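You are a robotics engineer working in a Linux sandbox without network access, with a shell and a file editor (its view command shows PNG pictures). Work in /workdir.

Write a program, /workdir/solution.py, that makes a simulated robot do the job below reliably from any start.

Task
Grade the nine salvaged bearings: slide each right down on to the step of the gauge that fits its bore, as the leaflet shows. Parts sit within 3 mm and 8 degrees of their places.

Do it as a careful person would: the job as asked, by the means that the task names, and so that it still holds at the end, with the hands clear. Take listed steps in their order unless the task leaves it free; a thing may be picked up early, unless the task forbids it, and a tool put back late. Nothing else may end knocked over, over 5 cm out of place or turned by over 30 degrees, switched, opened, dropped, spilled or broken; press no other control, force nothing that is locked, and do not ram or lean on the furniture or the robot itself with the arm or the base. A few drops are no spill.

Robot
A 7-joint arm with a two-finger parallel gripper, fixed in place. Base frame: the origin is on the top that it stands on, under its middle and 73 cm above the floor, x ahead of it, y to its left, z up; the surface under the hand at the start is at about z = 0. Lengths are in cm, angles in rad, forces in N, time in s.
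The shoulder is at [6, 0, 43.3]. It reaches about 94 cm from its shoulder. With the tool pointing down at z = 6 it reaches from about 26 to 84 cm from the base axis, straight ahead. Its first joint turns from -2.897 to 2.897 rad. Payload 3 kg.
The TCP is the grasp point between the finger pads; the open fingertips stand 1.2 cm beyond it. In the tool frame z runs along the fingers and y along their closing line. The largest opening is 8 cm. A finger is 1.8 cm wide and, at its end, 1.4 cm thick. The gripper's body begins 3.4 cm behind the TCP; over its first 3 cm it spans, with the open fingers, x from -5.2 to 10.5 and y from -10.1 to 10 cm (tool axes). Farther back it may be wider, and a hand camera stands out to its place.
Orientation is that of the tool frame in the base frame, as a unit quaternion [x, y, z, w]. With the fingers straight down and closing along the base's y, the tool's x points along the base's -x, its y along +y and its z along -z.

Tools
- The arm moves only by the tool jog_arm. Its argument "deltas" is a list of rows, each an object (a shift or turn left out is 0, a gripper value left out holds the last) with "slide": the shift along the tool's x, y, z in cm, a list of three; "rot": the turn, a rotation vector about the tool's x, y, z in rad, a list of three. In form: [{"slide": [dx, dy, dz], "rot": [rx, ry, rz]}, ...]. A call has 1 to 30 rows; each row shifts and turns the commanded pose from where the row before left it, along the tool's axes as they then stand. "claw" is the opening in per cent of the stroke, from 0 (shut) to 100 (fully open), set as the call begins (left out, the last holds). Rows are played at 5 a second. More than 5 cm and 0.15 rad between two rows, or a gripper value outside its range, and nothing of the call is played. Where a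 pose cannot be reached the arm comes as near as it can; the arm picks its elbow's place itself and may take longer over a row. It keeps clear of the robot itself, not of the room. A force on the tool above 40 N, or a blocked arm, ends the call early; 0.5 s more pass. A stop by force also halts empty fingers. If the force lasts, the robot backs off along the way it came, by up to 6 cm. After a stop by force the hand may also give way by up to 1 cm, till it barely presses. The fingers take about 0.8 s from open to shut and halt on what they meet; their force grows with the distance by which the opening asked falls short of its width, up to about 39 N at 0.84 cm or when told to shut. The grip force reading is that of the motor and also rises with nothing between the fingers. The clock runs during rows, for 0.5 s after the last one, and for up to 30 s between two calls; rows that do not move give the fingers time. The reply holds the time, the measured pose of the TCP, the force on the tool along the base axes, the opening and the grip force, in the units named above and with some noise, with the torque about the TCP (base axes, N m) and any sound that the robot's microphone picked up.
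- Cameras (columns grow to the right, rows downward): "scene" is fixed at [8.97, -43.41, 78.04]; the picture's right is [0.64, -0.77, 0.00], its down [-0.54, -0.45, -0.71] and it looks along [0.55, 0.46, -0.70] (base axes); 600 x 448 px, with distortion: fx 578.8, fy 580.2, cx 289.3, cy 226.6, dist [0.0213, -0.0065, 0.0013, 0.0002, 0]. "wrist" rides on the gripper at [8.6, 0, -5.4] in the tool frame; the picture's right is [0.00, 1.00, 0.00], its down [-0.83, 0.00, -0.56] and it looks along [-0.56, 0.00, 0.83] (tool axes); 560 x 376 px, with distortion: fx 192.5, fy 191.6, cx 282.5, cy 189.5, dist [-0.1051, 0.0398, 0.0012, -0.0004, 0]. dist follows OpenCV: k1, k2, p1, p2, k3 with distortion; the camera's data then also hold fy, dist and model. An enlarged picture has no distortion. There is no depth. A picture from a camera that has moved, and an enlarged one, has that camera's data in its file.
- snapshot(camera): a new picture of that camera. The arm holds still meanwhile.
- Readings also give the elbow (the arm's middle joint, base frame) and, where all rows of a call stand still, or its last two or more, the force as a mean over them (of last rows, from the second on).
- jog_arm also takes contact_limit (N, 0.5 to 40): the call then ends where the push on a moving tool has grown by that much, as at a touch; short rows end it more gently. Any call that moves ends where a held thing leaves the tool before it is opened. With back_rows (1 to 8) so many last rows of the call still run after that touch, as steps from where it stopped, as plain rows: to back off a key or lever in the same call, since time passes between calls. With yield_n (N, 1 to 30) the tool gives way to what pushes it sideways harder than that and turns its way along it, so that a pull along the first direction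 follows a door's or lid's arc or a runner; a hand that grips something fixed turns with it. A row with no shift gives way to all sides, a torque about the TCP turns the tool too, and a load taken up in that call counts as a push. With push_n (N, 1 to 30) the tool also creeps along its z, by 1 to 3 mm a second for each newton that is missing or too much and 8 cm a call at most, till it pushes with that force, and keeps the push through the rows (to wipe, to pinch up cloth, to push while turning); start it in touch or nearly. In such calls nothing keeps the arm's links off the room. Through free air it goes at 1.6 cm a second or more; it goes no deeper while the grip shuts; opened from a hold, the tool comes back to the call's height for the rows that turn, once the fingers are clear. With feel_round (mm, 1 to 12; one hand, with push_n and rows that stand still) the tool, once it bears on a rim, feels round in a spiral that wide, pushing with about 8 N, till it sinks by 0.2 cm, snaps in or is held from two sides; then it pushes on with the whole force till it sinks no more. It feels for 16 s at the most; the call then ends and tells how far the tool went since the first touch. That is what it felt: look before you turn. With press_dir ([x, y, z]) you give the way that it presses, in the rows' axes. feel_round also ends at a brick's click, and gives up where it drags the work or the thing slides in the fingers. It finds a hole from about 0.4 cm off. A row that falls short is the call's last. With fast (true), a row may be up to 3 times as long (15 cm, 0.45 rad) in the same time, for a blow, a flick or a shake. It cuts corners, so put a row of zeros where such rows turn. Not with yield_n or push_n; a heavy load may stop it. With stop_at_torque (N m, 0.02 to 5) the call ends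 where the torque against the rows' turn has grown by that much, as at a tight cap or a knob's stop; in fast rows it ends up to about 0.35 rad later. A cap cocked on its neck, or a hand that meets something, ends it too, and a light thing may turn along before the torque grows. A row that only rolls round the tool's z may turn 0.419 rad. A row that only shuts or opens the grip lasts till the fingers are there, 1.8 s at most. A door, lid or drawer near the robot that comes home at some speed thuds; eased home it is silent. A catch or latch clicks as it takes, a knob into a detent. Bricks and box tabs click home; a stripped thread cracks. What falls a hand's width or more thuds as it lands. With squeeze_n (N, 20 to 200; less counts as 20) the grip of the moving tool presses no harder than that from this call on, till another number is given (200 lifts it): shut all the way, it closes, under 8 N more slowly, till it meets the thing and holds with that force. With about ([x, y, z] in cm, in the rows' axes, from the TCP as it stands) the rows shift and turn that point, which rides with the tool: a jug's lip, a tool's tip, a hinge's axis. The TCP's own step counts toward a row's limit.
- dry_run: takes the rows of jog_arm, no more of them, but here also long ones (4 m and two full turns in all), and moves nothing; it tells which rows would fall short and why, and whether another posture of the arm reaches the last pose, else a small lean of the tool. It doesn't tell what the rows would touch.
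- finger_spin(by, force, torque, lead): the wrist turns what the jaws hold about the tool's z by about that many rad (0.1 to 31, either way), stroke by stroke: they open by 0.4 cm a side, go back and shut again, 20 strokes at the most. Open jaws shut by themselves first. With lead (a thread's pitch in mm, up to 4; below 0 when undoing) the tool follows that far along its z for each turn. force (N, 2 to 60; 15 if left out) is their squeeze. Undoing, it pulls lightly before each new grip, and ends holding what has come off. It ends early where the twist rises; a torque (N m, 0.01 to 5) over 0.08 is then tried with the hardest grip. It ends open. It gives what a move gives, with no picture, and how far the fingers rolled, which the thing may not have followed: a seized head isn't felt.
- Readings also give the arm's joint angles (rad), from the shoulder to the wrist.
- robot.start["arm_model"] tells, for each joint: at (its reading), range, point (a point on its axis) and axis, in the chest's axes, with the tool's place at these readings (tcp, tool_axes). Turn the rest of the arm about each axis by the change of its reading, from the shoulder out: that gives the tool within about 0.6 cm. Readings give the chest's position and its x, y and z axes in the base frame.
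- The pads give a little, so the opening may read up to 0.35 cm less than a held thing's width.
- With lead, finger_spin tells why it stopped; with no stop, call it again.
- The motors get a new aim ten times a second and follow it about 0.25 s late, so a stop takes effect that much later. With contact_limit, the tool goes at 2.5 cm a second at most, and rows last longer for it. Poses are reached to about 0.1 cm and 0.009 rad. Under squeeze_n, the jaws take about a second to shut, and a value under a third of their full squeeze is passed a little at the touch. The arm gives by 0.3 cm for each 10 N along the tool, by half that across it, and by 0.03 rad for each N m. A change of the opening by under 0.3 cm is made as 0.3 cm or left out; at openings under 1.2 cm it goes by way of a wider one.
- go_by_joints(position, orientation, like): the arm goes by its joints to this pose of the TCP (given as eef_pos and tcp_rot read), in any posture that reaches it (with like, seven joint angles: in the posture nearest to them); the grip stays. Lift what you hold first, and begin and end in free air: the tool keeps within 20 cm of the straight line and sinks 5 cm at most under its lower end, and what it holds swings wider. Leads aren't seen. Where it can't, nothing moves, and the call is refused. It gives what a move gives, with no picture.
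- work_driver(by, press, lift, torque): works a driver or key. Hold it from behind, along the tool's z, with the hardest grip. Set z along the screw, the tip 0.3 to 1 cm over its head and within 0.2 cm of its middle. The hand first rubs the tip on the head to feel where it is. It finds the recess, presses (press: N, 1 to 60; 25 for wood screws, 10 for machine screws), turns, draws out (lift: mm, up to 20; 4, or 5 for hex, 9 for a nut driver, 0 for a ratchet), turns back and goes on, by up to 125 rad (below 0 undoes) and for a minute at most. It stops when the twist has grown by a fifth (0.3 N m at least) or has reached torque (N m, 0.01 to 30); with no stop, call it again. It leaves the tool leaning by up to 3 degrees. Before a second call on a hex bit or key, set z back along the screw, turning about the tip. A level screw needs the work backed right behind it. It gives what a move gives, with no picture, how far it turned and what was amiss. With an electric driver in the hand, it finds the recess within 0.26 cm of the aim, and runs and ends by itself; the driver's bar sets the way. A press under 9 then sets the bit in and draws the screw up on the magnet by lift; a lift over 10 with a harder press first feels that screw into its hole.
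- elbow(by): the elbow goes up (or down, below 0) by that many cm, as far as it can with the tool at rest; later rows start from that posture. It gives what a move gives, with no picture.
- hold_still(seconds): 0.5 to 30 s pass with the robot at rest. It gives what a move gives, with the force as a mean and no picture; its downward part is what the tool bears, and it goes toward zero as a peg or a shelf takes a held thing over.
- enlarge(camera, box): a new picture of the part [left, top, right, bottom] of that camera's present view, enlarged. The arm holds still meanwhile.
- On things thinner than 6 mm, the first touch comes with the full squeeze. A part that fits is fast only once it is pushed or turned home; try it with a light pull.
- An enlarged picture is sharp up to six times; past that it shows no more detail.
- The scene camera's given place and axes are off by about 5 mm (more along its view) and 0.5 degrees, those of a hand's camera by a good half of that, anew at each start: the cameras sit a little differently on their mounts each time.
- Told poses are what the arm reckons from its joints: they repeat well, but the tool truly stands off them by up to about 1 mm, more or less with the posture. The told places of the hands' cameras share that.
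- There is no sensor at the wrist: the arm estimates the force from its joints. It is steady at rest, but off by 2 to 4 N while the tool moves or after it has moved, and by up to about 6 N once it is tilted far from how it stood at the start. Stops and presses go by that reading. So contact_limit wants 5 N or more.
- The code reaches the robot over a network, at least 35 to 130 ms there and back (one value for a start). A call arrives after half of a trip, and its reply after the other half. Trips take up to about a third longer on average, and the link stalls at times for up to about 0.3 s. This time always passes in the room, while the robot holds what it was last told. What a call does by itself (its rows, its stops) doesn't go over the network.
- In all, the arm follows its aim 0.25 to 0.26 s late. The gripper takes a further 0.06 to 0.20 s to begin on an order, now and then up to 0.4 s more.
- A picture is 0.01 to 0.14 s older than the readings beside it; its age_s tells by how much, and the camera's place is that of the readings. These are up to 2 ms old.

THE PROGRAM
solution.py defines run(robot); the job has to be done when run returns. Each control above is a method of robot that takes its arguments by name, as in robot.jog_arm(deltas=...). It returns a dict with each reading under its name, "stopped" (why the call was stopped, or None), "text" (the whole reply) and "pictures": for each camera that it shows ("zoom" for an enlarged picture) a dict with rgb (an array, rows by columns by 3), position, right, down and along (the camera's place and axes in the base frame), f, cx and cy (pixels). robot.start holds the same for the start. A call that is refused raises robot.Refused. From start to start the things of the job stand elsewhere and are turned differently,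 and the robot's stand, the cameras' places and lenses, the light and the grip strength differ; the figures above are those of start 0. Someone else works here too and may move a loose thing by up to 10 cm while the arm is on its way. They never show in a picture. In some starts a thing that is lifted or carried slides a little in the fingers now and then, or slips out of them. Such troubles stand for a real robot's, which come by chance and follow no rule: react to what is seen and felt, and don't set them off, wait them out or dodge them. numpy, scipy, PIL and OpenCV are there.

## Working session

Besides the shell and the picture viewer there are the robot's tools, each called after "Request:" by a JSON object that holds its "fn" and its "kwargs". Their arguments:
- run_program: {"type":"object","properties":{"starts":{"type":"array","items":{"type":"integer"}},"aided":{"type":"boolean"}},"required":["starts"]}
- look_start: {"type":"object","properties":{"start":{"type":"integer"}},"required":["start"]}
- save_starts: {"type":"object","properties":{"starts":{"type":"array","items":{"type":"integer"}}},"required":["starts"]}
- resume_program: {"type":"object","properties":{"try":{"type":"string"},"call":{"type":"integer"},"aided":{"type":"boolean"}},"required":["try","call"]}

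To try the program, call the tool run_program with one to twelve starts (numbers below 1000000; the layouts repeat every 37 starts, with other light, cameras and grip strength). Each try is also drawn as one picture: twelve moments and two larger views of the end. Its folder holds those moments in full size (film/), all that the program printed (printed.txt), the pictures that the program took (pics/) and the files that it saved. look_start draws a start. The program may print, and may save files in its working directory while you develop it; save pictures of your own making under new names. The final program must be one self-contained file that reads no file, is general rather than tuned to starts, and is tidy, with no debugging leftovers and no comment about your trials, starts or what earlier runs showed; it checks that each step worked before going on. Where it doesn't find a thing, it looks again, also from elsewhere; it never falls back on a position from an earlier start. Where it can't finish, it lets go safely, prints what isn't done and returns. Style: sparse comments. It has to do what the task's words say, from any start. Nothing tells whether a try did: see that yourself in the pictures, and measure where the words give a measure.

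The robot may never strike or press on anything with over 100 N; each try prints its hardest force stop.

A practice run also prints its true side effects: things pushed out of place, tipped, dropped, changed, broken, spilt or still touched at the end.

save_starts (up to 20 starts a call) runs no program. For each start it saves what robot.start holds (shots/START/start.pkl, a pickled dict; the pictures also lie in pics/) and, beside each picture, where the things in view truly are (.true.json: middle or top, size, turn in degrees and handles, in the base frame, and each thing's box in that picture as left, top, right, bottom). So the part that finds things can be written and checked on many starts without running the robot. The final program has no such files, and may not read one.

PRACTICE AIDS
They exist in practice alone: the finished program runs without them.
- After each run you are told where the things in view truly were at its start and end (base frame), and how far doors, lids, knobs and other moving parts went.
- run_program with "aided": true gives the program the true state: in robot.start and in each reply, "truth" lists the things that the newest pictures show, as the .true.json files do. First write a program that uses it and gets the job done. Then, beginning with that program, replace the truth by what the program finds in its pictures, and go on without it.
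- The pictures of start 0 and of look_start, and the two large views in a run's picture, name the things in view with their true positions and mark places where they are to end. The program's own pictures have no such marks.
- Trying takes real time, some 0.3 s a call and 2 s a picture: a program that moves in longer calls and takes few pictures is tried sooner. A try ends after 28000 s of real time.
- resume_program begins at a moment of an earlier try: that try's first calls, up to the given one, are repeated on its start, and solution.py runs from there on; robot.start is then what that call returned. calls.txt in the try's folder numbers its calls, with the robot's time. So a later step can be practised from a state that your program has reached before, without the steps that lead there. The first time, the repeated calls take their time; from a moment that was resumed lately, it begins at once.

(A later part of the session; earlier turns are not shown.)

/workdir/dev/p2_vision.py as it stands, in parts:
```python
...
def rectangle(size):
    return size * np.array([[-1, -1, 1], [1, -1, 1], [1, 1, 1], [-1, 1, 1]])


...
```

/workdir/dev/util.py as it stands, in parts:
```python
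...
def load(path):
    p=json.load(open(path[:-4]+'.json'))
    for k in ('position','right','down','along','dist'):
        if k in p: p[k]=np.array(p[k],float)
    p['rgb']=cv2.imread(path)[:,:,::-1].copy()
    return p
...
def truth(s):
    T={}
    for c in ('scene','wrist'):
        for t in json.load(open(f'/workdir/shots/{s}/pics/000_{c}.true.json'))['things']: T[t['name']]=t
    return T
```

```bash
cd /workdir; cat dev/p2_vision.py
```

```text
class Picture:
    def __init__(self, data, mount=np.zeros(6)):
        self.data = data
        self.rgb = cv2.GaussianBlur(np.asarray(data['rgb'], np.float32), (0, 0), 0.8)
        self.size = np.array(self.rgb.shape[1::-1])
        self.focal = np.array([data['f'], data.get('fy', data['f'])])
        self.centre = np.array([data['cx'], data['cy']])
        self.told_position = np.array(data['position'], float)
        self.told_axes = turn(rotvec(np.stack([data['right'], data['down'], data['along']], 1)))
        self.remount(mount)

    def remount(self, mount):
        self.position = self.told_position + self.told_axes @ mount[:3]
        self.axes = self.told_axes @ turn(mount[3:])

    def project(self, points):
        local = (points - self.position) @ self.axes
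        xy = np.clip(local[..., :2] / np.maximum(local[..., 2:], 1e-6), -9, 9)
        if self.data.get('dist') is not None:
            k1, k2, p1, p2, k3 = self.data['dist']
            x, y = xy[..., 0], xy[..., 1]
            r = x * x + y * y
            gain = 1 + r * (k1 + r * (k2 + r * k3))
            xy = np.stack([x * gain + 2 * p1 * x * y + p2 * (r + 2 * x * x),
                           y * gain + 2 * p2 * x * y + p1 * (r + 2 * y * y)], -1)
        return xy * self.focal + self.centre

    def shows(self, pixels, border=3):
        return ((pixels >= border) & (pixels < self.size - 1 - border)).all(-1)

    def scale(self, point):
        return self.focal[0] / max((point - self.position) @ self.axes[:, 2], 1.0)

    def sample(self, pixels, image=None):
        pixels = pixels.astype(np.float32)
        return cv2.remap(self.rgb if image is None else image, pixels[..., 0], pixels[..., 1],
                         cv2.INTER_LINEAR, borderMode=cv2.BORDER_REPLICATE)

    def across(self, points, tangents):
        pixels = self.project(points)
        along = unit(self.project(points + 0.01 * tangents) - pixels)
        return pixels, along[..., ::-1] * [1, -1]

    def edges(self, pixels, normals, reach):
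        """Offset and strength of the best edge within reach along each normal."""
        steps = span(reach + 1, 0.5)
        line = self.sample(pixels[:, None] + steps[:, None] * normals[:, None])
        slope = np.linalg.norm(line[:, 2:] - line[:, :-2], axis=2)
        left, mid, right = slope[:, :-2], slope[:, 1:-1], slope[:, 2:]
        steps = steps[2:-2]
        merit = np.sqrt(mid) * ((mid >= left) & (mid > right)) * np.exp(-(steps / reach) ** 2)
        best = np.arange(len(pixels)), merit.argmax(1)
        bend = np.minimum(left[best] - 2 * mid[best] + right[best], -1e-6)
        offset = steps[best[1]] + np.clip(0.25 * (left[best] - right[best]) / bend, -0.5, 0.5)
        return offset, mid[best] * (merit[best] > 0) * self.shows(pixels)

    def edge_match(self, pixels, normals, width):
        """How well each row of points lies on edges, from 0 to 1."""
        step = self.sample(pixels + width * normals) - self.sample(pixels - width * normals)
        return (np.sqrt(np.minimum(np.linalg.norm(step, axis=-1) / 80, 1)) * self.shows(pixels)).mean(-1)


def match_edges(picture, points, tangents, reach):
    pixels, normals = picture.across(points, tangents)
    offset, strength = picture.edges(pixels, normals, reach)
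    found = strength > 3.5
    return found, (pixels + offset[:, None] * normals)[found], normals[found]


def fit_edges(views, model, guess, reaches, prior):
    """Fit parameters to edges. model(x, i) gives points and tangents for picture i and may remount it."""
    x = np.array(guess, float)
    for reach in reaches:
        matches = [match_edges(view, *model(x, i), reach) for i, view in enumerate(views)]

        def misfit(y):
            parts = [prior(y)]
            for i, (found, edge, normals) in enumerate(matches):
                points = model(y, i)[0][found]
                parts.append(((views[i].project(points) - edge) * normals).sum(1))
            return np.concatenate(parts)

        x = least_squares(misfit, x, loss='soft_l1', f_scale=0.4, x_scale='jac', max_nfev=8).x
    return x


def on_edges(picture, points, tangents):
    pixels, normals = picture.across(points, tangents)
    offset, strength = picture.edges(pixels, normals, 2.5)
    return (strength > 3.5) * np.exp(-(offset / 0.9) ** 2)


def outline_pairs(corners, margin, count):
    """Points just inside and just outside a rectangle's sides."""
    inside, outside = [], []
    for i in range(4):
        a, b, c = corners[i], corners[(i + 1) % 4], corners[(i + 2) % 4]
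        line = a + np.linspace(0.1, 0.9, count)[:, None] * (b - a)
        inside.append(line + margin * unit(c - b))
        outside.append(line - margin * unit(c - b))
    return np.concatenate(inside), np.concatenate(outside)


def rectangle(size):
    return size * np.array([[-1, -1, 1], [1, -1, 1], [1, 1, 1], [-1, 1, 1]])


def outline_scores(pictures, corners, contrast, poses, margin, count):
    points = np.concatenate(outline_pairs(corners, margin, count))
    scores = []
    for chunk in np.array_split(poses, len(poses) // 4000 + 1):
        world = points @ turn(chunk[:, 2:] * UP).transpose(0, 2, 1) + (chunk * [1, 1, 0])[:, None]
        total, seen = 0, 0
        for picture in pictures:
            pixels = picture.project(world)
            inside, outside = np.split(np.log(picture.sample(pixels) + 5), 2, axis=1)
            valid = np.logical_and(*np.split(picture.shows(pixels), 2, axis=1))
            total = total + np.tanh(contrast(inside - outside)) * valid
            seen = seen + valid
        scores.append((total / np.maximum(seen, 1)).mean(1))
    return np.concatenate(scores)


def fit_outline(pictures, corners, contrast, poses, step, finest):
    """The best of the poses for a flat rectangle, refined, and its score."""
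    pose = poses[outline_scores(pictures, corners, contrast, poses, step, 6).argmax()]
    lever = np.abs(corners[:, 0]).max()
    while step > finest:
        step /= 2
        poses = pose + grid(*[span(3, 1)] * 3) * [step, step, step / lever]
        scores = outline_scores(pictures, corners, contrast, poses, 1.5 * step, 16)
        pose = poses[scores.argmax()]
    return pose, outline_scores(pictures, corners, contrast, pose[None], 1.0, 16)[0]


def green_on_orange(change):
    return np.minimum((change[..., 1] - change[..., 0]) / 0.2, -change[..., 0] / 0.3)


def orange_on_wood(change):
    return (change[..., 0] + change[..., 1] - change[..., 2]) / 0.4


def white_on_room(change):
    return np.minimum(change[..., 2], change[..., 1]) / 0.6


def find_plate(picture):
    poses = grid(span(90, 2), span(90, 2), np.radians(np.arange(0, 180, 10)))
    poses = poses[picture.shows(picture.project(poses * [1, 1, 0] + PLATE[2] * UP))]
    poses = poses[np.abs(np.hypot(poses[:, 0], poses[:, 1]) - 55) < 35]
    if not len(poses):
        return None, 0.0
    return fit_outline([picture], rectangle(PLATE), green_on_orange, poses, 2.0, 0.2)


def find_leaflet(pictures, gauge):
    beside = grid(span(22, 2), np.arange(18, 44, 2.0), np.radians(span(30, 5)))
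    poses = []
    for yaw in gauge[2], gauge[2] + np.pi:
        places = placed([gauge[0], gauge[1], yaw], beside * [1, 1, 0])
        poses.append(np.c_[places[:, :2], beside[:, 2] + yaw])
    return fit_outline(pictures, LEAFLET_FACE, white_on_room, np.concatenate(poses), 2.0, 0.3)


def find_board(pictures, gauge):
    poses = gauge + grid(span(10, 1), span(10, 1), np.radians(span(10, 2)))
    return fit_outline(pictures, rectangle(BOARD), orange_on_wood, poses, 1.0, 0.1)


def post_edges(post, foot, camera, first_step=1):
    """The chamfers' circles that the camera can see, relative to the post's foot."""
    out = spokes(40)
    radii, tops = STEP_RADII[post], STEP_TOPS[post]
    eye = camera - foot
    points, tangents = [], []
    for step in range(first_step, 4):
        flat = out * (radii[step] - CHAMFER) + tops[step] * UP
        rim = out * radii[step] + (tops[step] - CHAMFER) * UP
        facing = (unit(out + UP) * unit(eye - rim)).sum(1)
        for circle, seen in (flat, np.abs(facing - 0.1) > 0.15), (rim, facing > 0.25):
            for above in range(step + 1, 4):
                for z in np.linspace(tops[above - 1], tops[above], 6):
                    crossing = circle + (eye - circle) * ((z - circle[0, 2]) / (eye[2] - circle[0, 2]))
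                    seen = seen & (np.linalg.norm(crossing[:, :2], axis=1) > radii[above] + 0.03)
            points.append(circle[seen])
            tangents.append(np.cross(UP, out)[seen])
    return np.concatenate(points), np.concatenate(tangents)


def locate_post(picture, post, foot, search, depth, first_step=1):
    """The post's foot and the fit's score. It is sought so far across and along the line of sight."""
    points, tangents = post_edges(post, foot, picture.position, first_step)
    normals = picture.across(points + foot, tangents)[1]
    sight = tip_to(unit(picture.position - foot - 7 * UP))
    pixel = 1 / picture.scale(foot + 7 * UP)
    shifts = grid(span(search, 2 * pixel), span(search, 2 * pixel), span(depth, 0.3)) @ sight.T
    scores = [picture.edge_match(picture.project(points + foot + chunk[:, None]), normals, 1.2)
              for chunk in np.array_split(shifts, len(shifts) // 4000 + 1)]
    start = foot + shifts[np.concatenate(scores).argmax()]
    points, tangents = post_edges(post, start, picture.position, first_step)
    found = fit_edges([picture], lambda x, i: (points + x, tangents), start, (3, 2, 2),
                      lambda x: (x - foot) @ sight[:, 2:] / max(depth, 0.02))
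    return found, on_edges(picture, points + found, tangents).mean()


def calibrate(sightings, gauge, mount):
    """The camera's error on its mount and the gauge's place, from (picture, post, foot) sightings."""
    views = [picture for picture, _, _ in sightings]
    shapes = [post_edges(post, foot, picture.position) for picture, post, foot in sightings]
    pixels = [view.project(shape[0] + s[2]) for view, shape, s in zip(views, shapes, sightings)]

    def prior(x):
        return np.r_[x[:3] / 0.3, x[3:6] / 0.006, x[9] / 0.01]

    def model(x, i):
        views[i].remount(x[:6])
        return shapes[i][0] + placed(x[6:9], POST_PLACES[sightings[i][1]]) + x[9] * UP, shapes[i][1]

    def misfit(x):
        points = [model(x, i)[0] for i in range(len(views))]
        return np.concatenate([(v.project(p) - q).ravel() for v, p, q in zip(views, points, pixels)] + [prior(x)])

    x = least_squares(misfit, np.r_[mount, gauge, 0], x_scale='jac').x
    return x[:6], x[6:9], x[9], np.sqrt(np.mean(misfit(x) ** 2))


def face_radii(kind):
    """Edges on a bearing's face: the outer rim, the seal's two borders and the bore's rim."""
    wall = kind.outer - kind.bore
    return 0.998 * np.array([kind.outer - 0.07, kind.outer - 0.22 * wall, kind.bore + 0.2 * wall, kind.bore + 0.05])


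def face_edges(kind, top, normal, count=48):
    out = spokes(count) @ tip_to(normal).T
    return top + np.concatenate([r * out for r in face_radii(kind)]), np.tile(np.cross(normal, out), (4, 1))


def seal_colour(picture, kind, top, normal):
    band = spokes(24) @ tip_to(normal).T * face_radii(kind)[1:3].mean()
    red, green, blue = np.log(picture.sample(picture.project(top + band)[None])[0] + 5).T
    if np.median(red - green) > 0.48:
        return 'red'
    return 'blue' if np.median(blue - green) > 0.04 else 'black'


def fit_ring(pictures, kind, top, normal, reaches=(4, 3, 2), level=False):
    frame = tip_to(normal)

    def pose(x):
        return x[:3], normal if level else unit(frame @ [x[3], x[4], 1])

    start = np.r_[top, 0, 0]
    x = fit_edges(pictures, lambda x, i: face_edges(kind, *pose(x)), start, reaches, lambda x: x - start)
    top, normal = pose(x)
    scores = []
    for picture in pictures:
        hits = on_edges(picture, *face_edges(kind, top, normal)).reshape(4, -1).mean(1)
        scores.append(hits @ [0.15, 0.35, 0.35, 0.15] * (seal_colour(picture, kind, top, normal) == kind.colour))
    return Ring(kind, top, normal, min(scores))


def find_ellipses(picture):
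    """Ellipses along the zero crossings of band-passed brightness and colour."""
    red, green, blue = np.log(picture.rgb + 12).transpose(2, 0, 1)
    found = []
    for channel in green, red - green, blue - red:
        for fine, wide in (0.6, 2.5), (1.2, 7.0):
            band = cv2.GaussianBlur(channel, (0, 0), fine) - cv2.GaussianBlur(channel, (0, 0), wide)
            for level in -0.04, 0.04:
                contours = cv2.findContours((band > level).astype(np.uint8), cv2.RETR_LIST, cv2.CHAIN_APPROX_NONE)[0]
                for contour in contours:
                    n = len(contour)
                    if n < 28:
                        continue
                    pieces = [(0, n)] + [(i * n // 6, n // 2) for i in range(6) if n >= 80]
                    pieces += [(i * n // 8, n // 4) for i in range(8) if n >= 200]
                    for first, length in pieces:
                        arc = np.roll(contour[:, 0], -first, 0)[:length].astype(np.float32)
                        (x, y), (a, b), tilt = cv2.fitEllipse(arc)
                        if not 8 < max(a, b) < picture.size[0] or min(a, b) < 0.2 * max(a, b) or length < 0.6 * (a + b):
                            continue
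                        shape = turn(np.radians(tilt) * UP)[:2, :2] * [a / 2, b / 2]
                        miss = np.std(np.linalg.norm((arc - [x, y]) @ np.linalg.inv(shape).T, axis=1)) * min(a, b) / 2
                        if miss < 0.45 + 0.004 * max(a, b):
                            found.append((miss / np.sqrt(length), np.array([x, y]), shape))
                            if length == n:
                                break
    ellipses = []
    for _, middle, shape in sorted(found, key=lambda item: item[0]):
        size = np.linalg.norm(shape)
        if all(np.linalg.norm(middle - m) + abs(size - np.linalg.norm(s)) > 0.8 + 0.02 * size for m, s in ellipses):
            ellipses.append((middle, shape))
    return ellipses


def circle_poses(picture, middle, shape):
    """The two circles of radius 1 that look like this ellipse: (centre seen from the camera, normal)."""
    to_unit = np.linalg.inv(shape) @ np.c_[np.diag(picture.focal), picture.centre - middle]
    (neg, low, high), axes = np.linalg.eigh(to_unit.T @ to_unit - np.outer(UP, UP))
    a, b = np.sqrt(max(high - low, 0) / (high - neg)), np.sqrt((low - neg) / (high - neg))
    poses = []
    for sign in 1, -1:
        normal = sign * a * axes[:, 2] + b * axes[:, 0]
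        centre = (sign * a * neg * axes[:, 2] + b * high * axes[:, 0]) / np.sqrt(-neg * high)
        centre = centre * np.sign(centre[2])
        poses.append((picture.axes @ centre, picture.axes @ normal * -np.sign(normal @ centre)))
    return poses


def find_rings(picture, kinds, plausible):
    """Bearings of these kinds in the picture, best first. plausible(ring, slack) sorts out impossible poses."""
    guesses = []
    for middle, shape in find_ellipses(picture):
        for centre, normal in circle_poses(picture, middle, shape):
            for kind in kinds:
                for radius in face_radii(kind)[:3]:
                    top = picture.position + radius * centre
                    if not plausible(Ring(kind, top, normal, 0), 0.08 * radius * np.linalg.norm(centre)):
                        continue
                    if seal_colour(picture, kind, top, normal) == kind.colour:
                        pixels, normals = picture.across(*face_edges(kind, top, normal, 24))
                        width = max(1.0, 0.04 * picture.scale(top))
                        guesses.append(Ring(kind, top, normal, picture.edge_match(pixels[None], normals, width)[0]))
    rings, tried = [], []
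    for guess in sorted(guesses, key=lambda ring: -ring.score):
        alike = [g for g in tried if g.kind == guess.kind and angle(g.top - picture.position, guess.top - picture.position)
                 < guess.kind.bore / np.linalg.norm(guess.top - picture.position)]
        if guess.score < 0.35 or len(alike) > 3 or sum(angle(g.normal, guess.normal) < 0.2 for g in alike) > 1:
            continue
        tried.append(guess)
        ring = fit_ring([picture], guess.kind, guess.top, guess.normal, (3, 2, 2))
        if ring.score > 0.5 and plausible(ring, 0.025 * np.linalg.norm(ring.top - picture.position)):
            rings.append(ring)
    return sorted(rings, key=lambda ring: -ring.score)
```

```bash
cd /workdir; cat dev/util.py dev/base.py dev/kin.py dev/t_coarse.py dev/mont.py
```

```text
import numpy as np, cv2, json, pickle, glob
def load(path):
    p=json.load(open(path[:-4]+'.json'))
    for k in ('position','right','down','along','dist'):
        if k in p: p[k]=np.array(p[k],float)
    p['rgb']=cv2.imread(path)[:,:,::-1].copy()
    return p
def proj(p,X):
    X=np.asarray(X,float)-p['position']
    z=X@p['along']; x=X@p['right']/z; y=X@p['down']/z
    if 'dist' in p:
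        k1,k2,p1,p2,k3=p['dist']; r=x*x+y*y; g=1+r*(k1+r*(k2+r*k3))
        x,y=x*g+2*p1*x*y+p2*(r+2*x*x), y*g+p1*(r+2*y*y)+2*p2*x*y
    return np.stack([p['f']*x+p['cx'],p.get('fy',p['f'])*y+p['cy']],-1)
def ortho(p,x0,x1,y0,y1,z,s):
    xs=np.arange(x0,x1,1/s); ys=np.arange(y1,y0,-1/s)
    X,Y=np.meshgrid(xs,ys); uv=proj(p,np.stack([X,Y,np.full_like(X,z)],-1)).astype(np.float32)
    return cv2.remap(p['rgb'],uv[...,0],uv[...,1],cv2.INTER_LINEAR)
def truth(s):
    T={}
    for c in ('scene','wrist'):
        for t in json.load(open(f'/workdir/shots/{s}/pics/000_{c}.true.json'))['things']: T[t['name']]=t
    return T
import numpy as np, cv2, pickle
from scipy.spatial.transform import Rotation as Rot
DOWN=np.diag([-1.,1,-1])
def Rz(a): return Rot.from_rotvec([0,0,a]).as_matrix()
def Ry(a): return Rot.from_rotvec([0,a,0]).as_matrix()
def Rx(a): return Rot.from_rotvec([a,0,0]).as_matrix()
def proj(p,X):
    X=np.asarray(X,float)-p['position']
    z=X@p['along']; x=X@p['right']/z; y=X@p['down']/z
    if 'dist' in p:
        k1,k2,p1,p2,k3=p['dist']; r=x*x+y*y; g=1+r*(k1+r*(k2+r*k3))
        x,y=x*g+2*p1*x*y+p2*(r+2*x*x), y*g+p1*(r+2*y*y)+2*p2*x*y
    return np.stack([p['f']*x+p['cx'],p.get('fy',p['f'])*y+p['cy']],-1)
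class Arm:
    def __init__(s,robot):
        s.r=robot; s.take(robot.start); s.cams=dict(robot.start['pictures']); s.log=[]
        w=s.cams.get('wrist')
        if w is not None:
            s.cp=s.R.T@(w['position']-s.p); s.cR=s.R.T@np.stack([w['right'],w['down'],w['along']],1)
    def take(s,r):
        s.last=r; s.p=np.array(r['eef_pos'],float); s.R=Rot.from_quat(r['tcp_rot']).as_matrix(); return r
    def rows(s,p,R,step=4.5,turn=0.14,p0=None,R0=None):
        p0=s.p if p0 is None else p0; R0=s.R if R0 is None else R0
        rv=Rot.from_matrix(R0.T@R).as_rotvec(); d=np.asarray(p)-p0
        n=int(max(1,np.ceil(np.linalg.norm(d)/step),np.ceil(np.linalg.norm(rv)/turn)))
        return [{'slide':[float(v) for v in (R0@Rot.from_rotvec(rv*i/n).as_matrix()).T@d/n],'rot':[float(v) for v in rv/n]} for i in range(n)]
    def go(s,p,R,step=4.5,quiet=False,**k):
        rows=s.rows(p,R,step)
        for i in range(0,len(rows),30): r=s.take(s.r.jog_arm(deltas=rows[i:i+30],**k))
        if not quiet: print('go',np.round(p,2),'err',np.round(s.p-p,3),np.round(Rot.from_matrix(R.T@s.R).as_rotvec(),4),'F',r['force'],'w',r['width'],r['stopped'],list(r.get('pictures',{})))
        return r
    def wcam(s):
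        c=dict(s.cams['wrist']); M=s.R@s.cR
        c.update(position=s.p+s.R@s.cp,right=M[:,0],down=M[:,1],along=M[:,2]); return c
    def zoom(s,cam,X,rad,tag=''):
        c=s.wcam() if cam=='wrist' else s.cams['scene']
        uv=proj(c,X); h=c['f']*rad/((np.asarray(X)-c['position'])@c['along'])
        H,W=c['rgb'].shape[:2]
        box=[int(max(0,uv[0]-h*W/H)),int(max(0,uv[1]-h)),int(min(W,uv[0]+h*W/H)),int(min(H,uv[1]+h))]
        r=s.r.enlarge(camera=cam,box=box); z=r['pictures']['zoom']
        s.log.append(dict(tag=tag,p=s.p,R=s.R,pic=z,q=s.last['joint angles'],w=s.last['width'],truth=r.get('truth'),box=box)); return z
    def save(s): pickle.dump(s.log,open('log.pkl','wb'))
class Kin:
    def __init__(s,m,chest):
        s.at=np.array(m['at']); s.lo,s.hi=np.array(m['range']).T
        s.point=np.array(m['point'])+chest; s.axis=np.array(m['axis']); s.axis/=np.linalg.norm(s.axis,axis=1)[:,None]
        s.tcp=np.array(m['tcp'])+chest; s.tool=Rot.from_matrix(np.array(m['tool_axes']).T).as_matrix()
    def fk(s,q):
        n=len(q); R=np.tile(np.eye(3),(n,1,1)); t=np.zeros((n,3)); P=[];A=[]
        for j in range(7):
            P.append(R@s.point[j]+t); A.append(R@s.axis[j])
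            R=R@Rot.from_rotvec((q[:,j]-s.at[j])[:,None]*s.axis[j]).as_matrix()
            t=P[-1]-R@s.point[j]
        return R@s.tcp+t,R@s.tool,np.stack(P,1),np.stack(A,1)
    def ik(s,p,R,q,n=40,w3=1.):
        q=q.copy()
        for i in range(n):
            pp,RR,P,A=s.fk(q)
            e=np.c_[p-pp,20*Rot.from_matrix(R@RR.transpose(0,2,1)).as_rotvec(),-w3*q[:,2]]
            J=np.concatenate([np.cross(A,pp[:,None]-P),20*A,np.tile(w3*np.eye(7)[2][:,None],(len(q),1,1))],2)
            d=np.linalg.solve(J@J.transpose(0,2,1)+.3*np.eye(7),J@e[...,None])[...,0]
            d*=np.minimum(1,.4/np.abs(d).max(1).clip(1e-9))[:,None]
            q=np.clip(q+d,s.lo+.02,s.hi-.02)
        return q,np.linalg.norm(e[:,:6],axis=1)
import pickle,time,sys
from util import truth
exec(open('p1_base.py').read()+open('p2_vision.py').read())
np.set_printoptions(precision=2,suppress=True)
def err(pose,t,per=360):
    if t is None: return np.r_[pose[:2],np.degrees(pose[2])]
    return np.r_[pose[:2]-t['centre'][:2],(np.degrees(pose[2])-t['yaw']+per/2)%per-per/2]
for s in map(int,sys.argv[1:]):
    d=pickle.load(open(f'../shots/{s}/start.pkl','rb')); T=truth(s%37); P=[Picture(d['pictures'][c]) for c in ('scene','wrist')]
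    t=time.time(); G=[find_plate(p) for p in P]; g=max(G,key=lambda g:g[1])[0]
    L=find_leaflet(P[:1],g)
    print(s,*[f"{err(p,T.get('bearing gauge'),180) if p is not None else None} {sc:.2f} |" for p,sc in G],'leaf',err(L[0],T.get('leaflet')),'%.2f'%L[1],'%.1fs'%(time.time()-t))
import sys,cv2,numpy as np
def mont(files,out,cols=3,w=600,h=448):
    ims=[]
    for f in files:
        i=cv2.imread(f) if isinstance(f,str) else f
        s=min(w/i.shape[1],h/i.shape[0]); i=cv2.resize(i,None,fx=s,fy=s,interpolation=cv2.INTER_AREA if s<1 else cv2.INTER_CUBIC)
        c=np.zeros((h,w,3),np.uint8); c[:i.shape[0],:i.shape[1]]=i[:h,:w]
        if isinstance(f,str): cv2.putText(c,f.split('/')[-1][:-4],(3,14),0,0.45,(0,255,0),1)
        ims.append(c)
    while len(ims)%cols: ims.append(np.zeros((h,w,3),np.uint8))
    cv2.imwrite(out,np.vstack([np.hstack(ims[i:i+cols]) for i in range(0,len(ims),cols)]))
if __name__=='__main__':
    cols,w,h=map(int,sys.argv[2].split(','))
    mont(sys.argv[3:],sys.argv[1],cols,w,h)
```

View /workdir/start0/pics/000_scene.png

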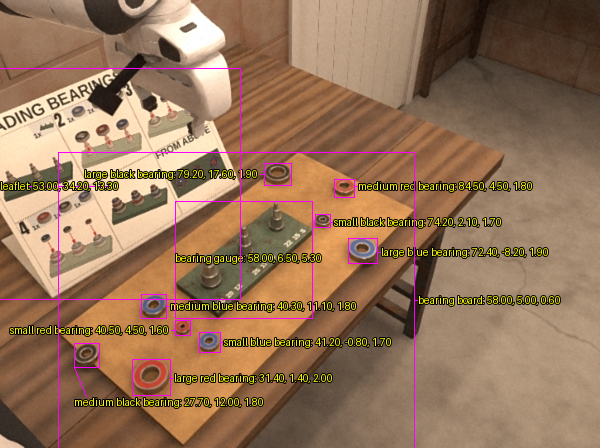

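```bash
cd /workdir; ls runs runs/*; cat start0/pics/000_wrist.json; python3 -c "
import pickle
d=pickle.load(open('shots/0/start.pkl','rb'))
print({k:v for k,v in d.items() if k not in('pictures',)})
"; cat shots/0/pics/000_scene.true.json | head -c 2500; cat solution.py; cat survey.py
```

```text
runs:
003_start1
004_start0
005_start0
006_start0
007_start0
008_start0
009_start0

runs/003_start1:
calls.txt
film
film.png
pics
printed.txt
solution.py

runs/004_start0:
calls.txt
film
film.png
log.pkl
pics
printed.txt
solution.py

runs/005_start0:
calls.txt
film
film.png
log.pkl
pics
printed.txt
solution.py

runs/006_start0:
calls.txt
film
film.png
log.pkl
pics
printed.txt
solution.py

runs/007_start0:
calls.txt
film
film.png
log.pkl
pics
printed.txt
solution.py

runs/008_start0:
calls.txt
film
film.png
pics
printed.txt
solution.py

runs/009_start0:
calls.txt
film
film.png
log.pkl
pics
printed.txt
solution.py
{"position": [41.82, 11.18, 39.24], "right": [0.0005, 1.0, 0.0011], "down": [0.8269, -0.0011, 0.5624], "along": [0.5624, 0.0007, -0.8269], "f": 192.5, "cx": 282.5, "cy": 189.5, "fy": 191.6, "dist": [-0.1051, 0.0398, 0.0012, -0.0004, 0], "model": "radial", "age_s": 0.02}{'stopped': None, 'text': 'time_s: 0.0\neef_pos: [50.45, 11.25, 33.85]\ntcp_rot: [0.0, 1.0, 0.0, 0.0]\nforce: [0.0, 0.0, 0.0]\nft_torque: [0.0, 0.0, 0.0]\nwidth: 8.0\ngrasp_force: 0.0\njoint angles: [0.194, -0.134, 0.054, 2.485, 0.01, 0.789, 0.241]\nelbow: [9.8, 1.21, 75.72]\nchest position: [-0.0, -0.02, 43.29]\nchest axes: [[1.0, -0.0004, 0.0], [0.0004, 1.0, 0.0], [0.0, 0.0, 1.0]]', 'time_s': 0.0, 'eef_pos': [50.45, 11.25, 33.85], 'tcp_rot': [0.0, 1.0, 0.0, 0.0], 'force': [0.0, 0.0, 0.0], 'ft_torque': [0.0, 0.0, 0.0], 'width': 8.0, 'grasp_force': 0.0, 'joint angles': [0.194, -0.134, 0.054, 2.485, 0.01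, 0.789, 0.241], 'elbow': [9.8, 1.21, 75.72], 'chest position': [-0.0, -0.02, 43.29], 'chest axes': [[1.0, -0.0004, 0.0], [0.0004, 1.0, 0.0], [0.0, 0.0, 1.0]], 'arm_model': {'at': [0.19408, -0.13456, 0.05463, 2.4857, 0.0103, 0.78941, 0.24068], 'range': [[-2.86234, 2.86234], [-1.72788, 1.72788], [-2.86234, 2.86234], [0.10472, 3.03687], [-2.86234, 2.86234], [-0.57596, 3.12414], [-3.64774, 2.07694]], 'point': [[6.0, 0.0, 0.0], [6.0, 0.0, 0.0], [1.84, -0.82, 31.32], [9.76, 1.2, 32.42], [41.88, 9.17, 11.27], [41.88, 9.17, 11.27], [50.43, 11.28, 0.57]], 'axis': [[0.0, 0.0, 1.0], [-0.1928, 0.9812, 0.0], [-0.1317, -0.0259, 0.991], [-0.2456, 0.9693, -0.0073], [0.69, 0.1695, -0.7036], [-0.2386, 0.9711, -0.0001], [0.0008, 0.0001, -1.0]], 'slides': [False, False, False, False, False, False, False], 'tcp': [50.44, 11.28, -9.43], 'tool_axes': [[-1.0, -0.0003, -0.0008], [-0.0003, 1.0, 0.0001], [0.0008, 0.0001, -1.0]]}}
{"time_s": 0.0, "things": [{"name": "large black bearing", "centre": [79.2, 17.6, 1.9], "size": [5.5, 5.5, 1.3], "yaw": 161.0, "tilt": 0, "foot_top_z": [1.2, 2.5], "box": [264, 163, 291, 185]}, {"name": "medium red bearing", "centre": [84.5, 4.5, 1.8], "size": [4.2, 4.2, 1.2], "yaw": 0.0, "tilt": 0, "foot_top_z": [1.2, 2.4], "box": [334, 179, 354, 197]}, {"name": "small blue bearing", "centre": [41.2, -0.8, 1.7], "size": [3.2, 3.2, 1.0], "yaw": 36.0, "tilt": 0, "foot_top_z": [1.2, 2.2], "box": [199, 332, 220, 352]}, {"name": "large red bearing", "centre": [31.4, 1.4, 2.0], "size": [5.2, 5.2, 1.5], "yaw": -26.0, "tilt": 0, "foot_top_z": [1.2, 2.7], "box": [132, 359, 170, 395]}, {"name": "medium blue bearing", "centre": [40.3, 11.1, 1.8], "size": [4.0, 4.0, 1.2], "yaw": 164.0, "tilt": 0, "foot_top_z": [1.2, 2.4], "box": [141, 294, 166, 318]}, {"name": "small black bearing",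 "centre": [74.2, 2.1, 1.7], "size": [3.0, 3.0, 0.9], "yaw": 151.0, "tilt": 0, "foot_top_z": [1.2, 2.1], "box": [315, 214, 330, 227]}, {"name": "large blue bearing", "centre": [72.4, -8.2, 1.9], "size": [5.0, 5.0, 1.4], "yaw": 20.0, "tilt": 0, "foot_top_z": [1.2, 2.6], "box": [348, 238, 377, 263]}, {"name": "medium black bearing", "centre": [27.7, 12.0, 1.8], "size": [3.5, 3.5, 1.1], "yaw": 75.0, "tilt": 0, "foot_top_z": [1.2, 2.3], "box": [74, 343, 99, 367]}, {"name": "small red bearing", "centre": [40.5, 4.5, 1.6], "size": [2.4, 2.4, 0.8], "yaw": 0.0, "tilt": 0, "foot_top_z": [1.2, 2.0], "box": [175, 320, 190, 335]}, {"name": "bearing gauge", "centre": [58.0, 6.5, 5.3], "size": [25.0, 10.0, 8.1], "yaw": 0.0, "tilt": 0, "foot_top_z": [1.2, 9.3], "box": [175, 201, 312, 318]}, {"name": "leaflet", "centre": [53.0, 34.2, 13.3], "size": [42.0, 19.3, 26.5], "yaw": -6.0, "tilt": 0, "foot_top_z": [0.0, 26.5], "box": [-22, 68, 240, 299]}, {"name": "bearing board", "centre": [58.0, 5.0, 0.6], "size": [61.0, 29.0, 1.2], "yaw": 0.0, "tilt": 0, "foot_top_z": [0.0, 1.2], "box": [58, 152, 414, 448]}]}import numpy as np, cv2, pickle
from scipy.spatial.transform import Rotation as Rot
DOWN=np.diag([-1.,1,-1])
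def Rz(a): return Rot.from_rotvec([0,0,a]).as_matrix()
def Ry(a): return Rot.from_rotvec([0,a,0]).as_matrix()
def Rx(a): return Rot.from_rotvec([a,0,0]).as_matrix()
def proj(p,X):
    X=np.asarray(X,float)-p['position']
    z=X@p['along']; x=X@p['right']/z; y=X@p['down']/z
    if 'dist' in p:
        k1,k2,p1,p2,k3=p['dist']; r=x*x+y*y; g=1+r*(k1+r*(k2+r*k3))
        x,y=x*g+2*p1*x*y+p2*(r+2*x*x), y*g+p1*(r+2*y*y)+2*p2*x*y
    return np.stack([p['f']*x+p['cx'],p.get('fy',p['f'])*y+p['cy']],-1)
class Arm:
    def __init__(s,robot):
        s.r=robot; s.take(robot.start); s.cams=dict(robot.start['pictures']); s.log=[]
        w=s.cams.get('wrist')
        if w is not None:
            s.cp=s.R.T@(w['position']-s.p); s.cR=s.R.T@np.stack([w['right'],w['down'],w['along']],1)
    def take(s,r):
        s.last=r; s.p=np.array(r['eef_pos'],float); s.R=Rot.from_quat(r['tcp_rot']).as_matrix(); return r
    def rows(s,p,R,step=4.5,turn=0.14,p0=None,R0=None):
        p0=s.p if p0 is None else p0; R0=s.R if R0 is None else R0
        rv=Rot.from_matrix(R0.T@R).as_rotvec(); d=np.asarray(p)-p0
        n=int(max(1,np.ceil(np.linalg.norm(d)/step),np.ceil(np.linalg.norm(rv)/turn)))
        return [{'slide':[float(v) for v in (R0@Rot.from_rotvec(rv*i/n).as_matrix()).T@d/n],'rot':[float(v) for v in rv/n]} for i in range(n)]
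    def go(s,p,R,step=4.5,quiet=False,**k):
        rows=s.rows(p,R,step)
        for i in range(0,len(rows),30): r=s.take(s.r.jog_arm(deltas=rows[i:i+30],**k))
        if not quiet: print('go',np.round(p,2),'err',np.round(s.p-p,3),np.round(Rot.from_matrix(R.T@s.R).as_rotvec(),4),'F',r['force'],'w',r['width'],r['stopped'],list(r.get('pictures',{})))
        return r
    def wcam(s):
        c=dict(s.cams['wrist']); M=s.R@s.cR
        c.update(position=s.p+s.R@s.cp,right=M[:,0],down=M[:,1],along=M[:,2]); return c
    def zoom(s,cam,X,rad,tag=''):
        c=s.wcam() if cam=='wrist' else s.cams['scene']
        uv=proj(c,X); h=c['f']*rad/((np.asarray(X)-c['position'])@c['along'])
        H,W=c['rgb'].shape[:2]
        box=[int(max(0,uv[0]-h*W/H)),int(max(0,uv[1]-h)),int(min(W,uv[0]+h*W/H)),int(min(H,uv[1]+h))]
        r=s.r.enlarge(camera=cam,box=box); z=r['pictures']['zoom']
        s.log.append(dict(tag=tag,p=s.p,R=s.R,pic=z,q=s.last['joint angles'],w=s.last['width'],truth=r.get('truth'),box=box)); return z
    def save(s): pickle.dump(s.log,open('log.pkl','wb'))
class Kin:
    def __init__(s,m,chest):
        s.at=np.array(m['at']); s.lo,s.hi=np.array(m['range']).T
        s.point=np.array(m['point'])+chest; s.axis=np.array(m['axis']); s.axis/=np.linalg.norm(s.axis,axis=1)[:,None]
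        s.tcp=np.array(m['tcp'])+chest; s.tool=Rot.from_matrix(np.array(m['tool_axes']).T).as_matrix()
    def fk(s,q):
        n=len(q); R=np.tile(np.eye(3),(n,1,1)); t=np.zeros((n,3)); P=[];A=[]
        for j in range(7):
            P.append(R@s.point[j]+t); A.append(R@s.axis[j])
            R=R@Rot.from_rotvec((q[:,j]-s.at[j])[:,None]*s.axis[j]).as_matrix()
            t=P[-1]-R@s.point[j]
        return R@s.tcp+t,R@s.tool,np.stack(P,1),np.stack(A,1)
    def ik(s,p,R,q,n=40,w3=1.):
        q=q.copy()
        for i in range(n):
            pp,RR,P,A=s.fk(q)
            e=np.c_[p-pp,20*Rot.from_matrix(R@RR.transpose(0,2,1)).as_rotvec(),-w3*q[:,2]]
            J=np.concatenate([np.cross(A,pp[:,None]-P),20*A,np.tile(w3*np.eye(7)[2][:,None],(len(q),1,1))],2)
            d=np.linalg.solve(J@J.transpose(0,2,1)+.3*np.eye(7),J@e[...,None])[...,0]
            d*=np.minimum(1,.4/np.abs(d).max(1).clip(1e-9))[:,None]
            q=np.clip(q+d,s.lo+.02,s.hi-.02)
        return q,np.linalg.norm(e[:,:6],axis=1)
def run(robot):
    np.set_printoptions(precision=2,suppress=True,linewidth=200)
    a=Arm(robot); C=[a.p.copy(),a.R.copy()]
    def mv(p,R,step=4.5,pad=0,quiet=False,**k):
        rows=a.rows(p,R,step,p0=C[0],R0=C[1])+[{}]*pad; C[0]=np.array(p,float); C[1]=R
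        r=a.take(robot.jog_arm(deltas=rows,**k))
        if not quiet: print('  ',np.round(p,2),'err',np.round(a.p-p,2),'F',r['force'],'w',r['width'],r['stopped'],[k for k in r if k not in robot.start and not k.startswith('joints')])
        if r['stopped']: C[0]=a.p.copy(); C[1]=a.R.copy()
        return r
    def tr(n):
        r=robot.snapshot(camera='wrist')
        for t in r['truth']:
            if t['name'].startswith(n): print('      truth',t['name'],t['centre'],t['tilt'],t['foot_top_z'])
    R=Ry(.66)@DOWN
    b=np.array([31.4+.1,1.4,1.2+1.65])
    mv(b+[0,0,12],R,quiet=True); mv(b,R,2); mv(b,R,pad=5,claw=0); tr('large red'); mv(b+[0,0,12],R); tr('large red')
    a.zoom('wrist',a.p+[0,0,-.7],3.3,'hand')
    R=Rz(-np.pi/2)@R
    P=np.array([58,7-.1,0.])
    mv(P+[0,0,15],R); mv(P+[0,0,12],R); a.zoom('wrist',P+[0,0,11],3.5,'hover'); tr('large red')
    for off in ([.15,0,0],[0,.15,0],[.25,0,0]):
        mv(P+off+[0,0,8],R,2,quiet=True); mv(P+off+[0,0,5.1],R,.5,contact_limit=10); tr('large red'); mv(P+[0,0,8],R,2,quiet=True)
    mv(P+[0,0,4.9],R,.5,contact_limit=10); tr('large red')
    mv(C[0],R,pad=4,claw=80); tr('large red'); mv(P+[0,0,14],R,2)
    R=DOWN@Rz(0)
    R=Ry(.3)@DOWN
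    b=np.array([40.5,4.5,1.2+1.55])
    mv(b+[0,0,12],R,quiet=True,claw=50); mv(b,R,2); mv(b,R,pad=5,claw=0); tr('small red'); mv(b+[0,0,12],R,quiet=True)
    a.zoom('wrist',a.p+[0,0,-1],2,'hand')
    R=Rz(.8)@R; P=np.array([66.5,7,0.])
    mv(P+[0,0,14],R); mv(P+[0,0,11.2],R); a.zoom('wrist',P+[0,0,9.5],2.5,'hover');
    for off in ([.1,0,0],[-.1,0,0],[0,.15,0],[0,-.15,0],[.2,0,0],[-.2,0,0],[0,.3,0]):
        mv(P+off+[0,0,11.2],R,2,quiet=True); mv(P+off+[0,0,9.3],R,.3,contact_limit=10); tr('small red'); mv(P+[0,0,11.2],R,2,quiet=True)
    tr('bearing gauge')
    a.save()
import json,glob,pickle,numpy as np
sizes={}
for s in range(37):
    T={}
    for c in ('scene','wrist'):
        for t in json.load(open(f'shots/{s}/pics/000_{c}.true.json'))['things']: T[t['name']]=t
    p=pickle.load(open(f'shots/{s}/start.pkl','rb'))
    g=T.get('bearing gauge')
    print(s,'eef',p['eef_pos'],'gauge',g and (g['centre'],g['yaw']),'leaf',T.get('leaflet') and (T['leaflet']['centre'],T['leaflet']['yaw']),'n',len([k for k in T if k.endswith('bearing')]), 'chest',p['chest position'])
    for n,t in sorted(T.items()):
        sizes.setdefault(n,set()).add(tuple(t['size']))
        if n.endswith('bearing'):
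            r=np.hypot(*t['centre'][:2])
            if t['tilt'] or t['foot_top_z'][0]!=1.2 or r>82 or r<29:
                print('      ',n,t['centre'],'r %.1f'%r,'tilt',t['tilt'],t['foot_top_z'])
print(sizes)
```

```bash
cd /workdir/dev; cat > plotlay.py <<'E'
import numpy as np,cv2,pickle
from util import truth
ims=[]
for s in range(37):
    T=truth(s); im=np.full((260,260,3),255,np.uint8); k=1.75
    f=lambda x,y:(int(130-y*k+0),int(210-x*k))
    def rect(c,sz,yaw,col):
        a=np.radians(yaw); R=np.array([[np.cos(a),-np.sin(a)],[np.sin(a),np.cos(a)]])
        P=[f(*(np.array(c[:2])+R@(np.array(q)*sz[:2]/2))) for q in [(-1,-1),(1,-1),(1,1),(-1,1)]]
        cv2.polylines(im,[np.array(P)],True,col,1)
    rect([-2,4.25],np.array([34,34.5]),0,(150,150,150)); cv2.circle(im,f(6,0),int(9.5*k),(90,90,90))
    for n,t in T.items():
        if n.endswith('bearing'):
            col={'red':(0,0,255),'blue':(255,0,0),'black':(0,0,0)}[n.split()[1]]
            cv2.circle(im,f(*t['centre'][:2]),int(t['size'][0]/2*k+.5),col,-1 if t['tilt'] else 1)
        else: rect(t['centre'],np.array(t['size']),t['yaw'],{'leaflet':(200,0,200),'bearing gauge':(0,150,0)}.get(n,(0,140,255)))
    d=pickle.load(open(f'../shots/{s}/start.pkl','rb')); cv2.drawMarker(im,f(*d['pictures']['scene']['position'][:2]),(0,0,0),cv2.MARKER_TILTED_CROSS,6)
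    cv2.putText(im,str(s),(3,14),0,.5,(0,0,0)); cv2.rectangle(im,(0,0),(259,259),(200,200,200)); ims.append(im)
ims+=[ims[0]*0]*3
cv2.imwrite('/tmp/lay.png',np.vstack([np.hstack(ims[i:i+8]) for i in range(0,40,8)]))
E
python3 plotlay.py
```

```text
(no output)
```

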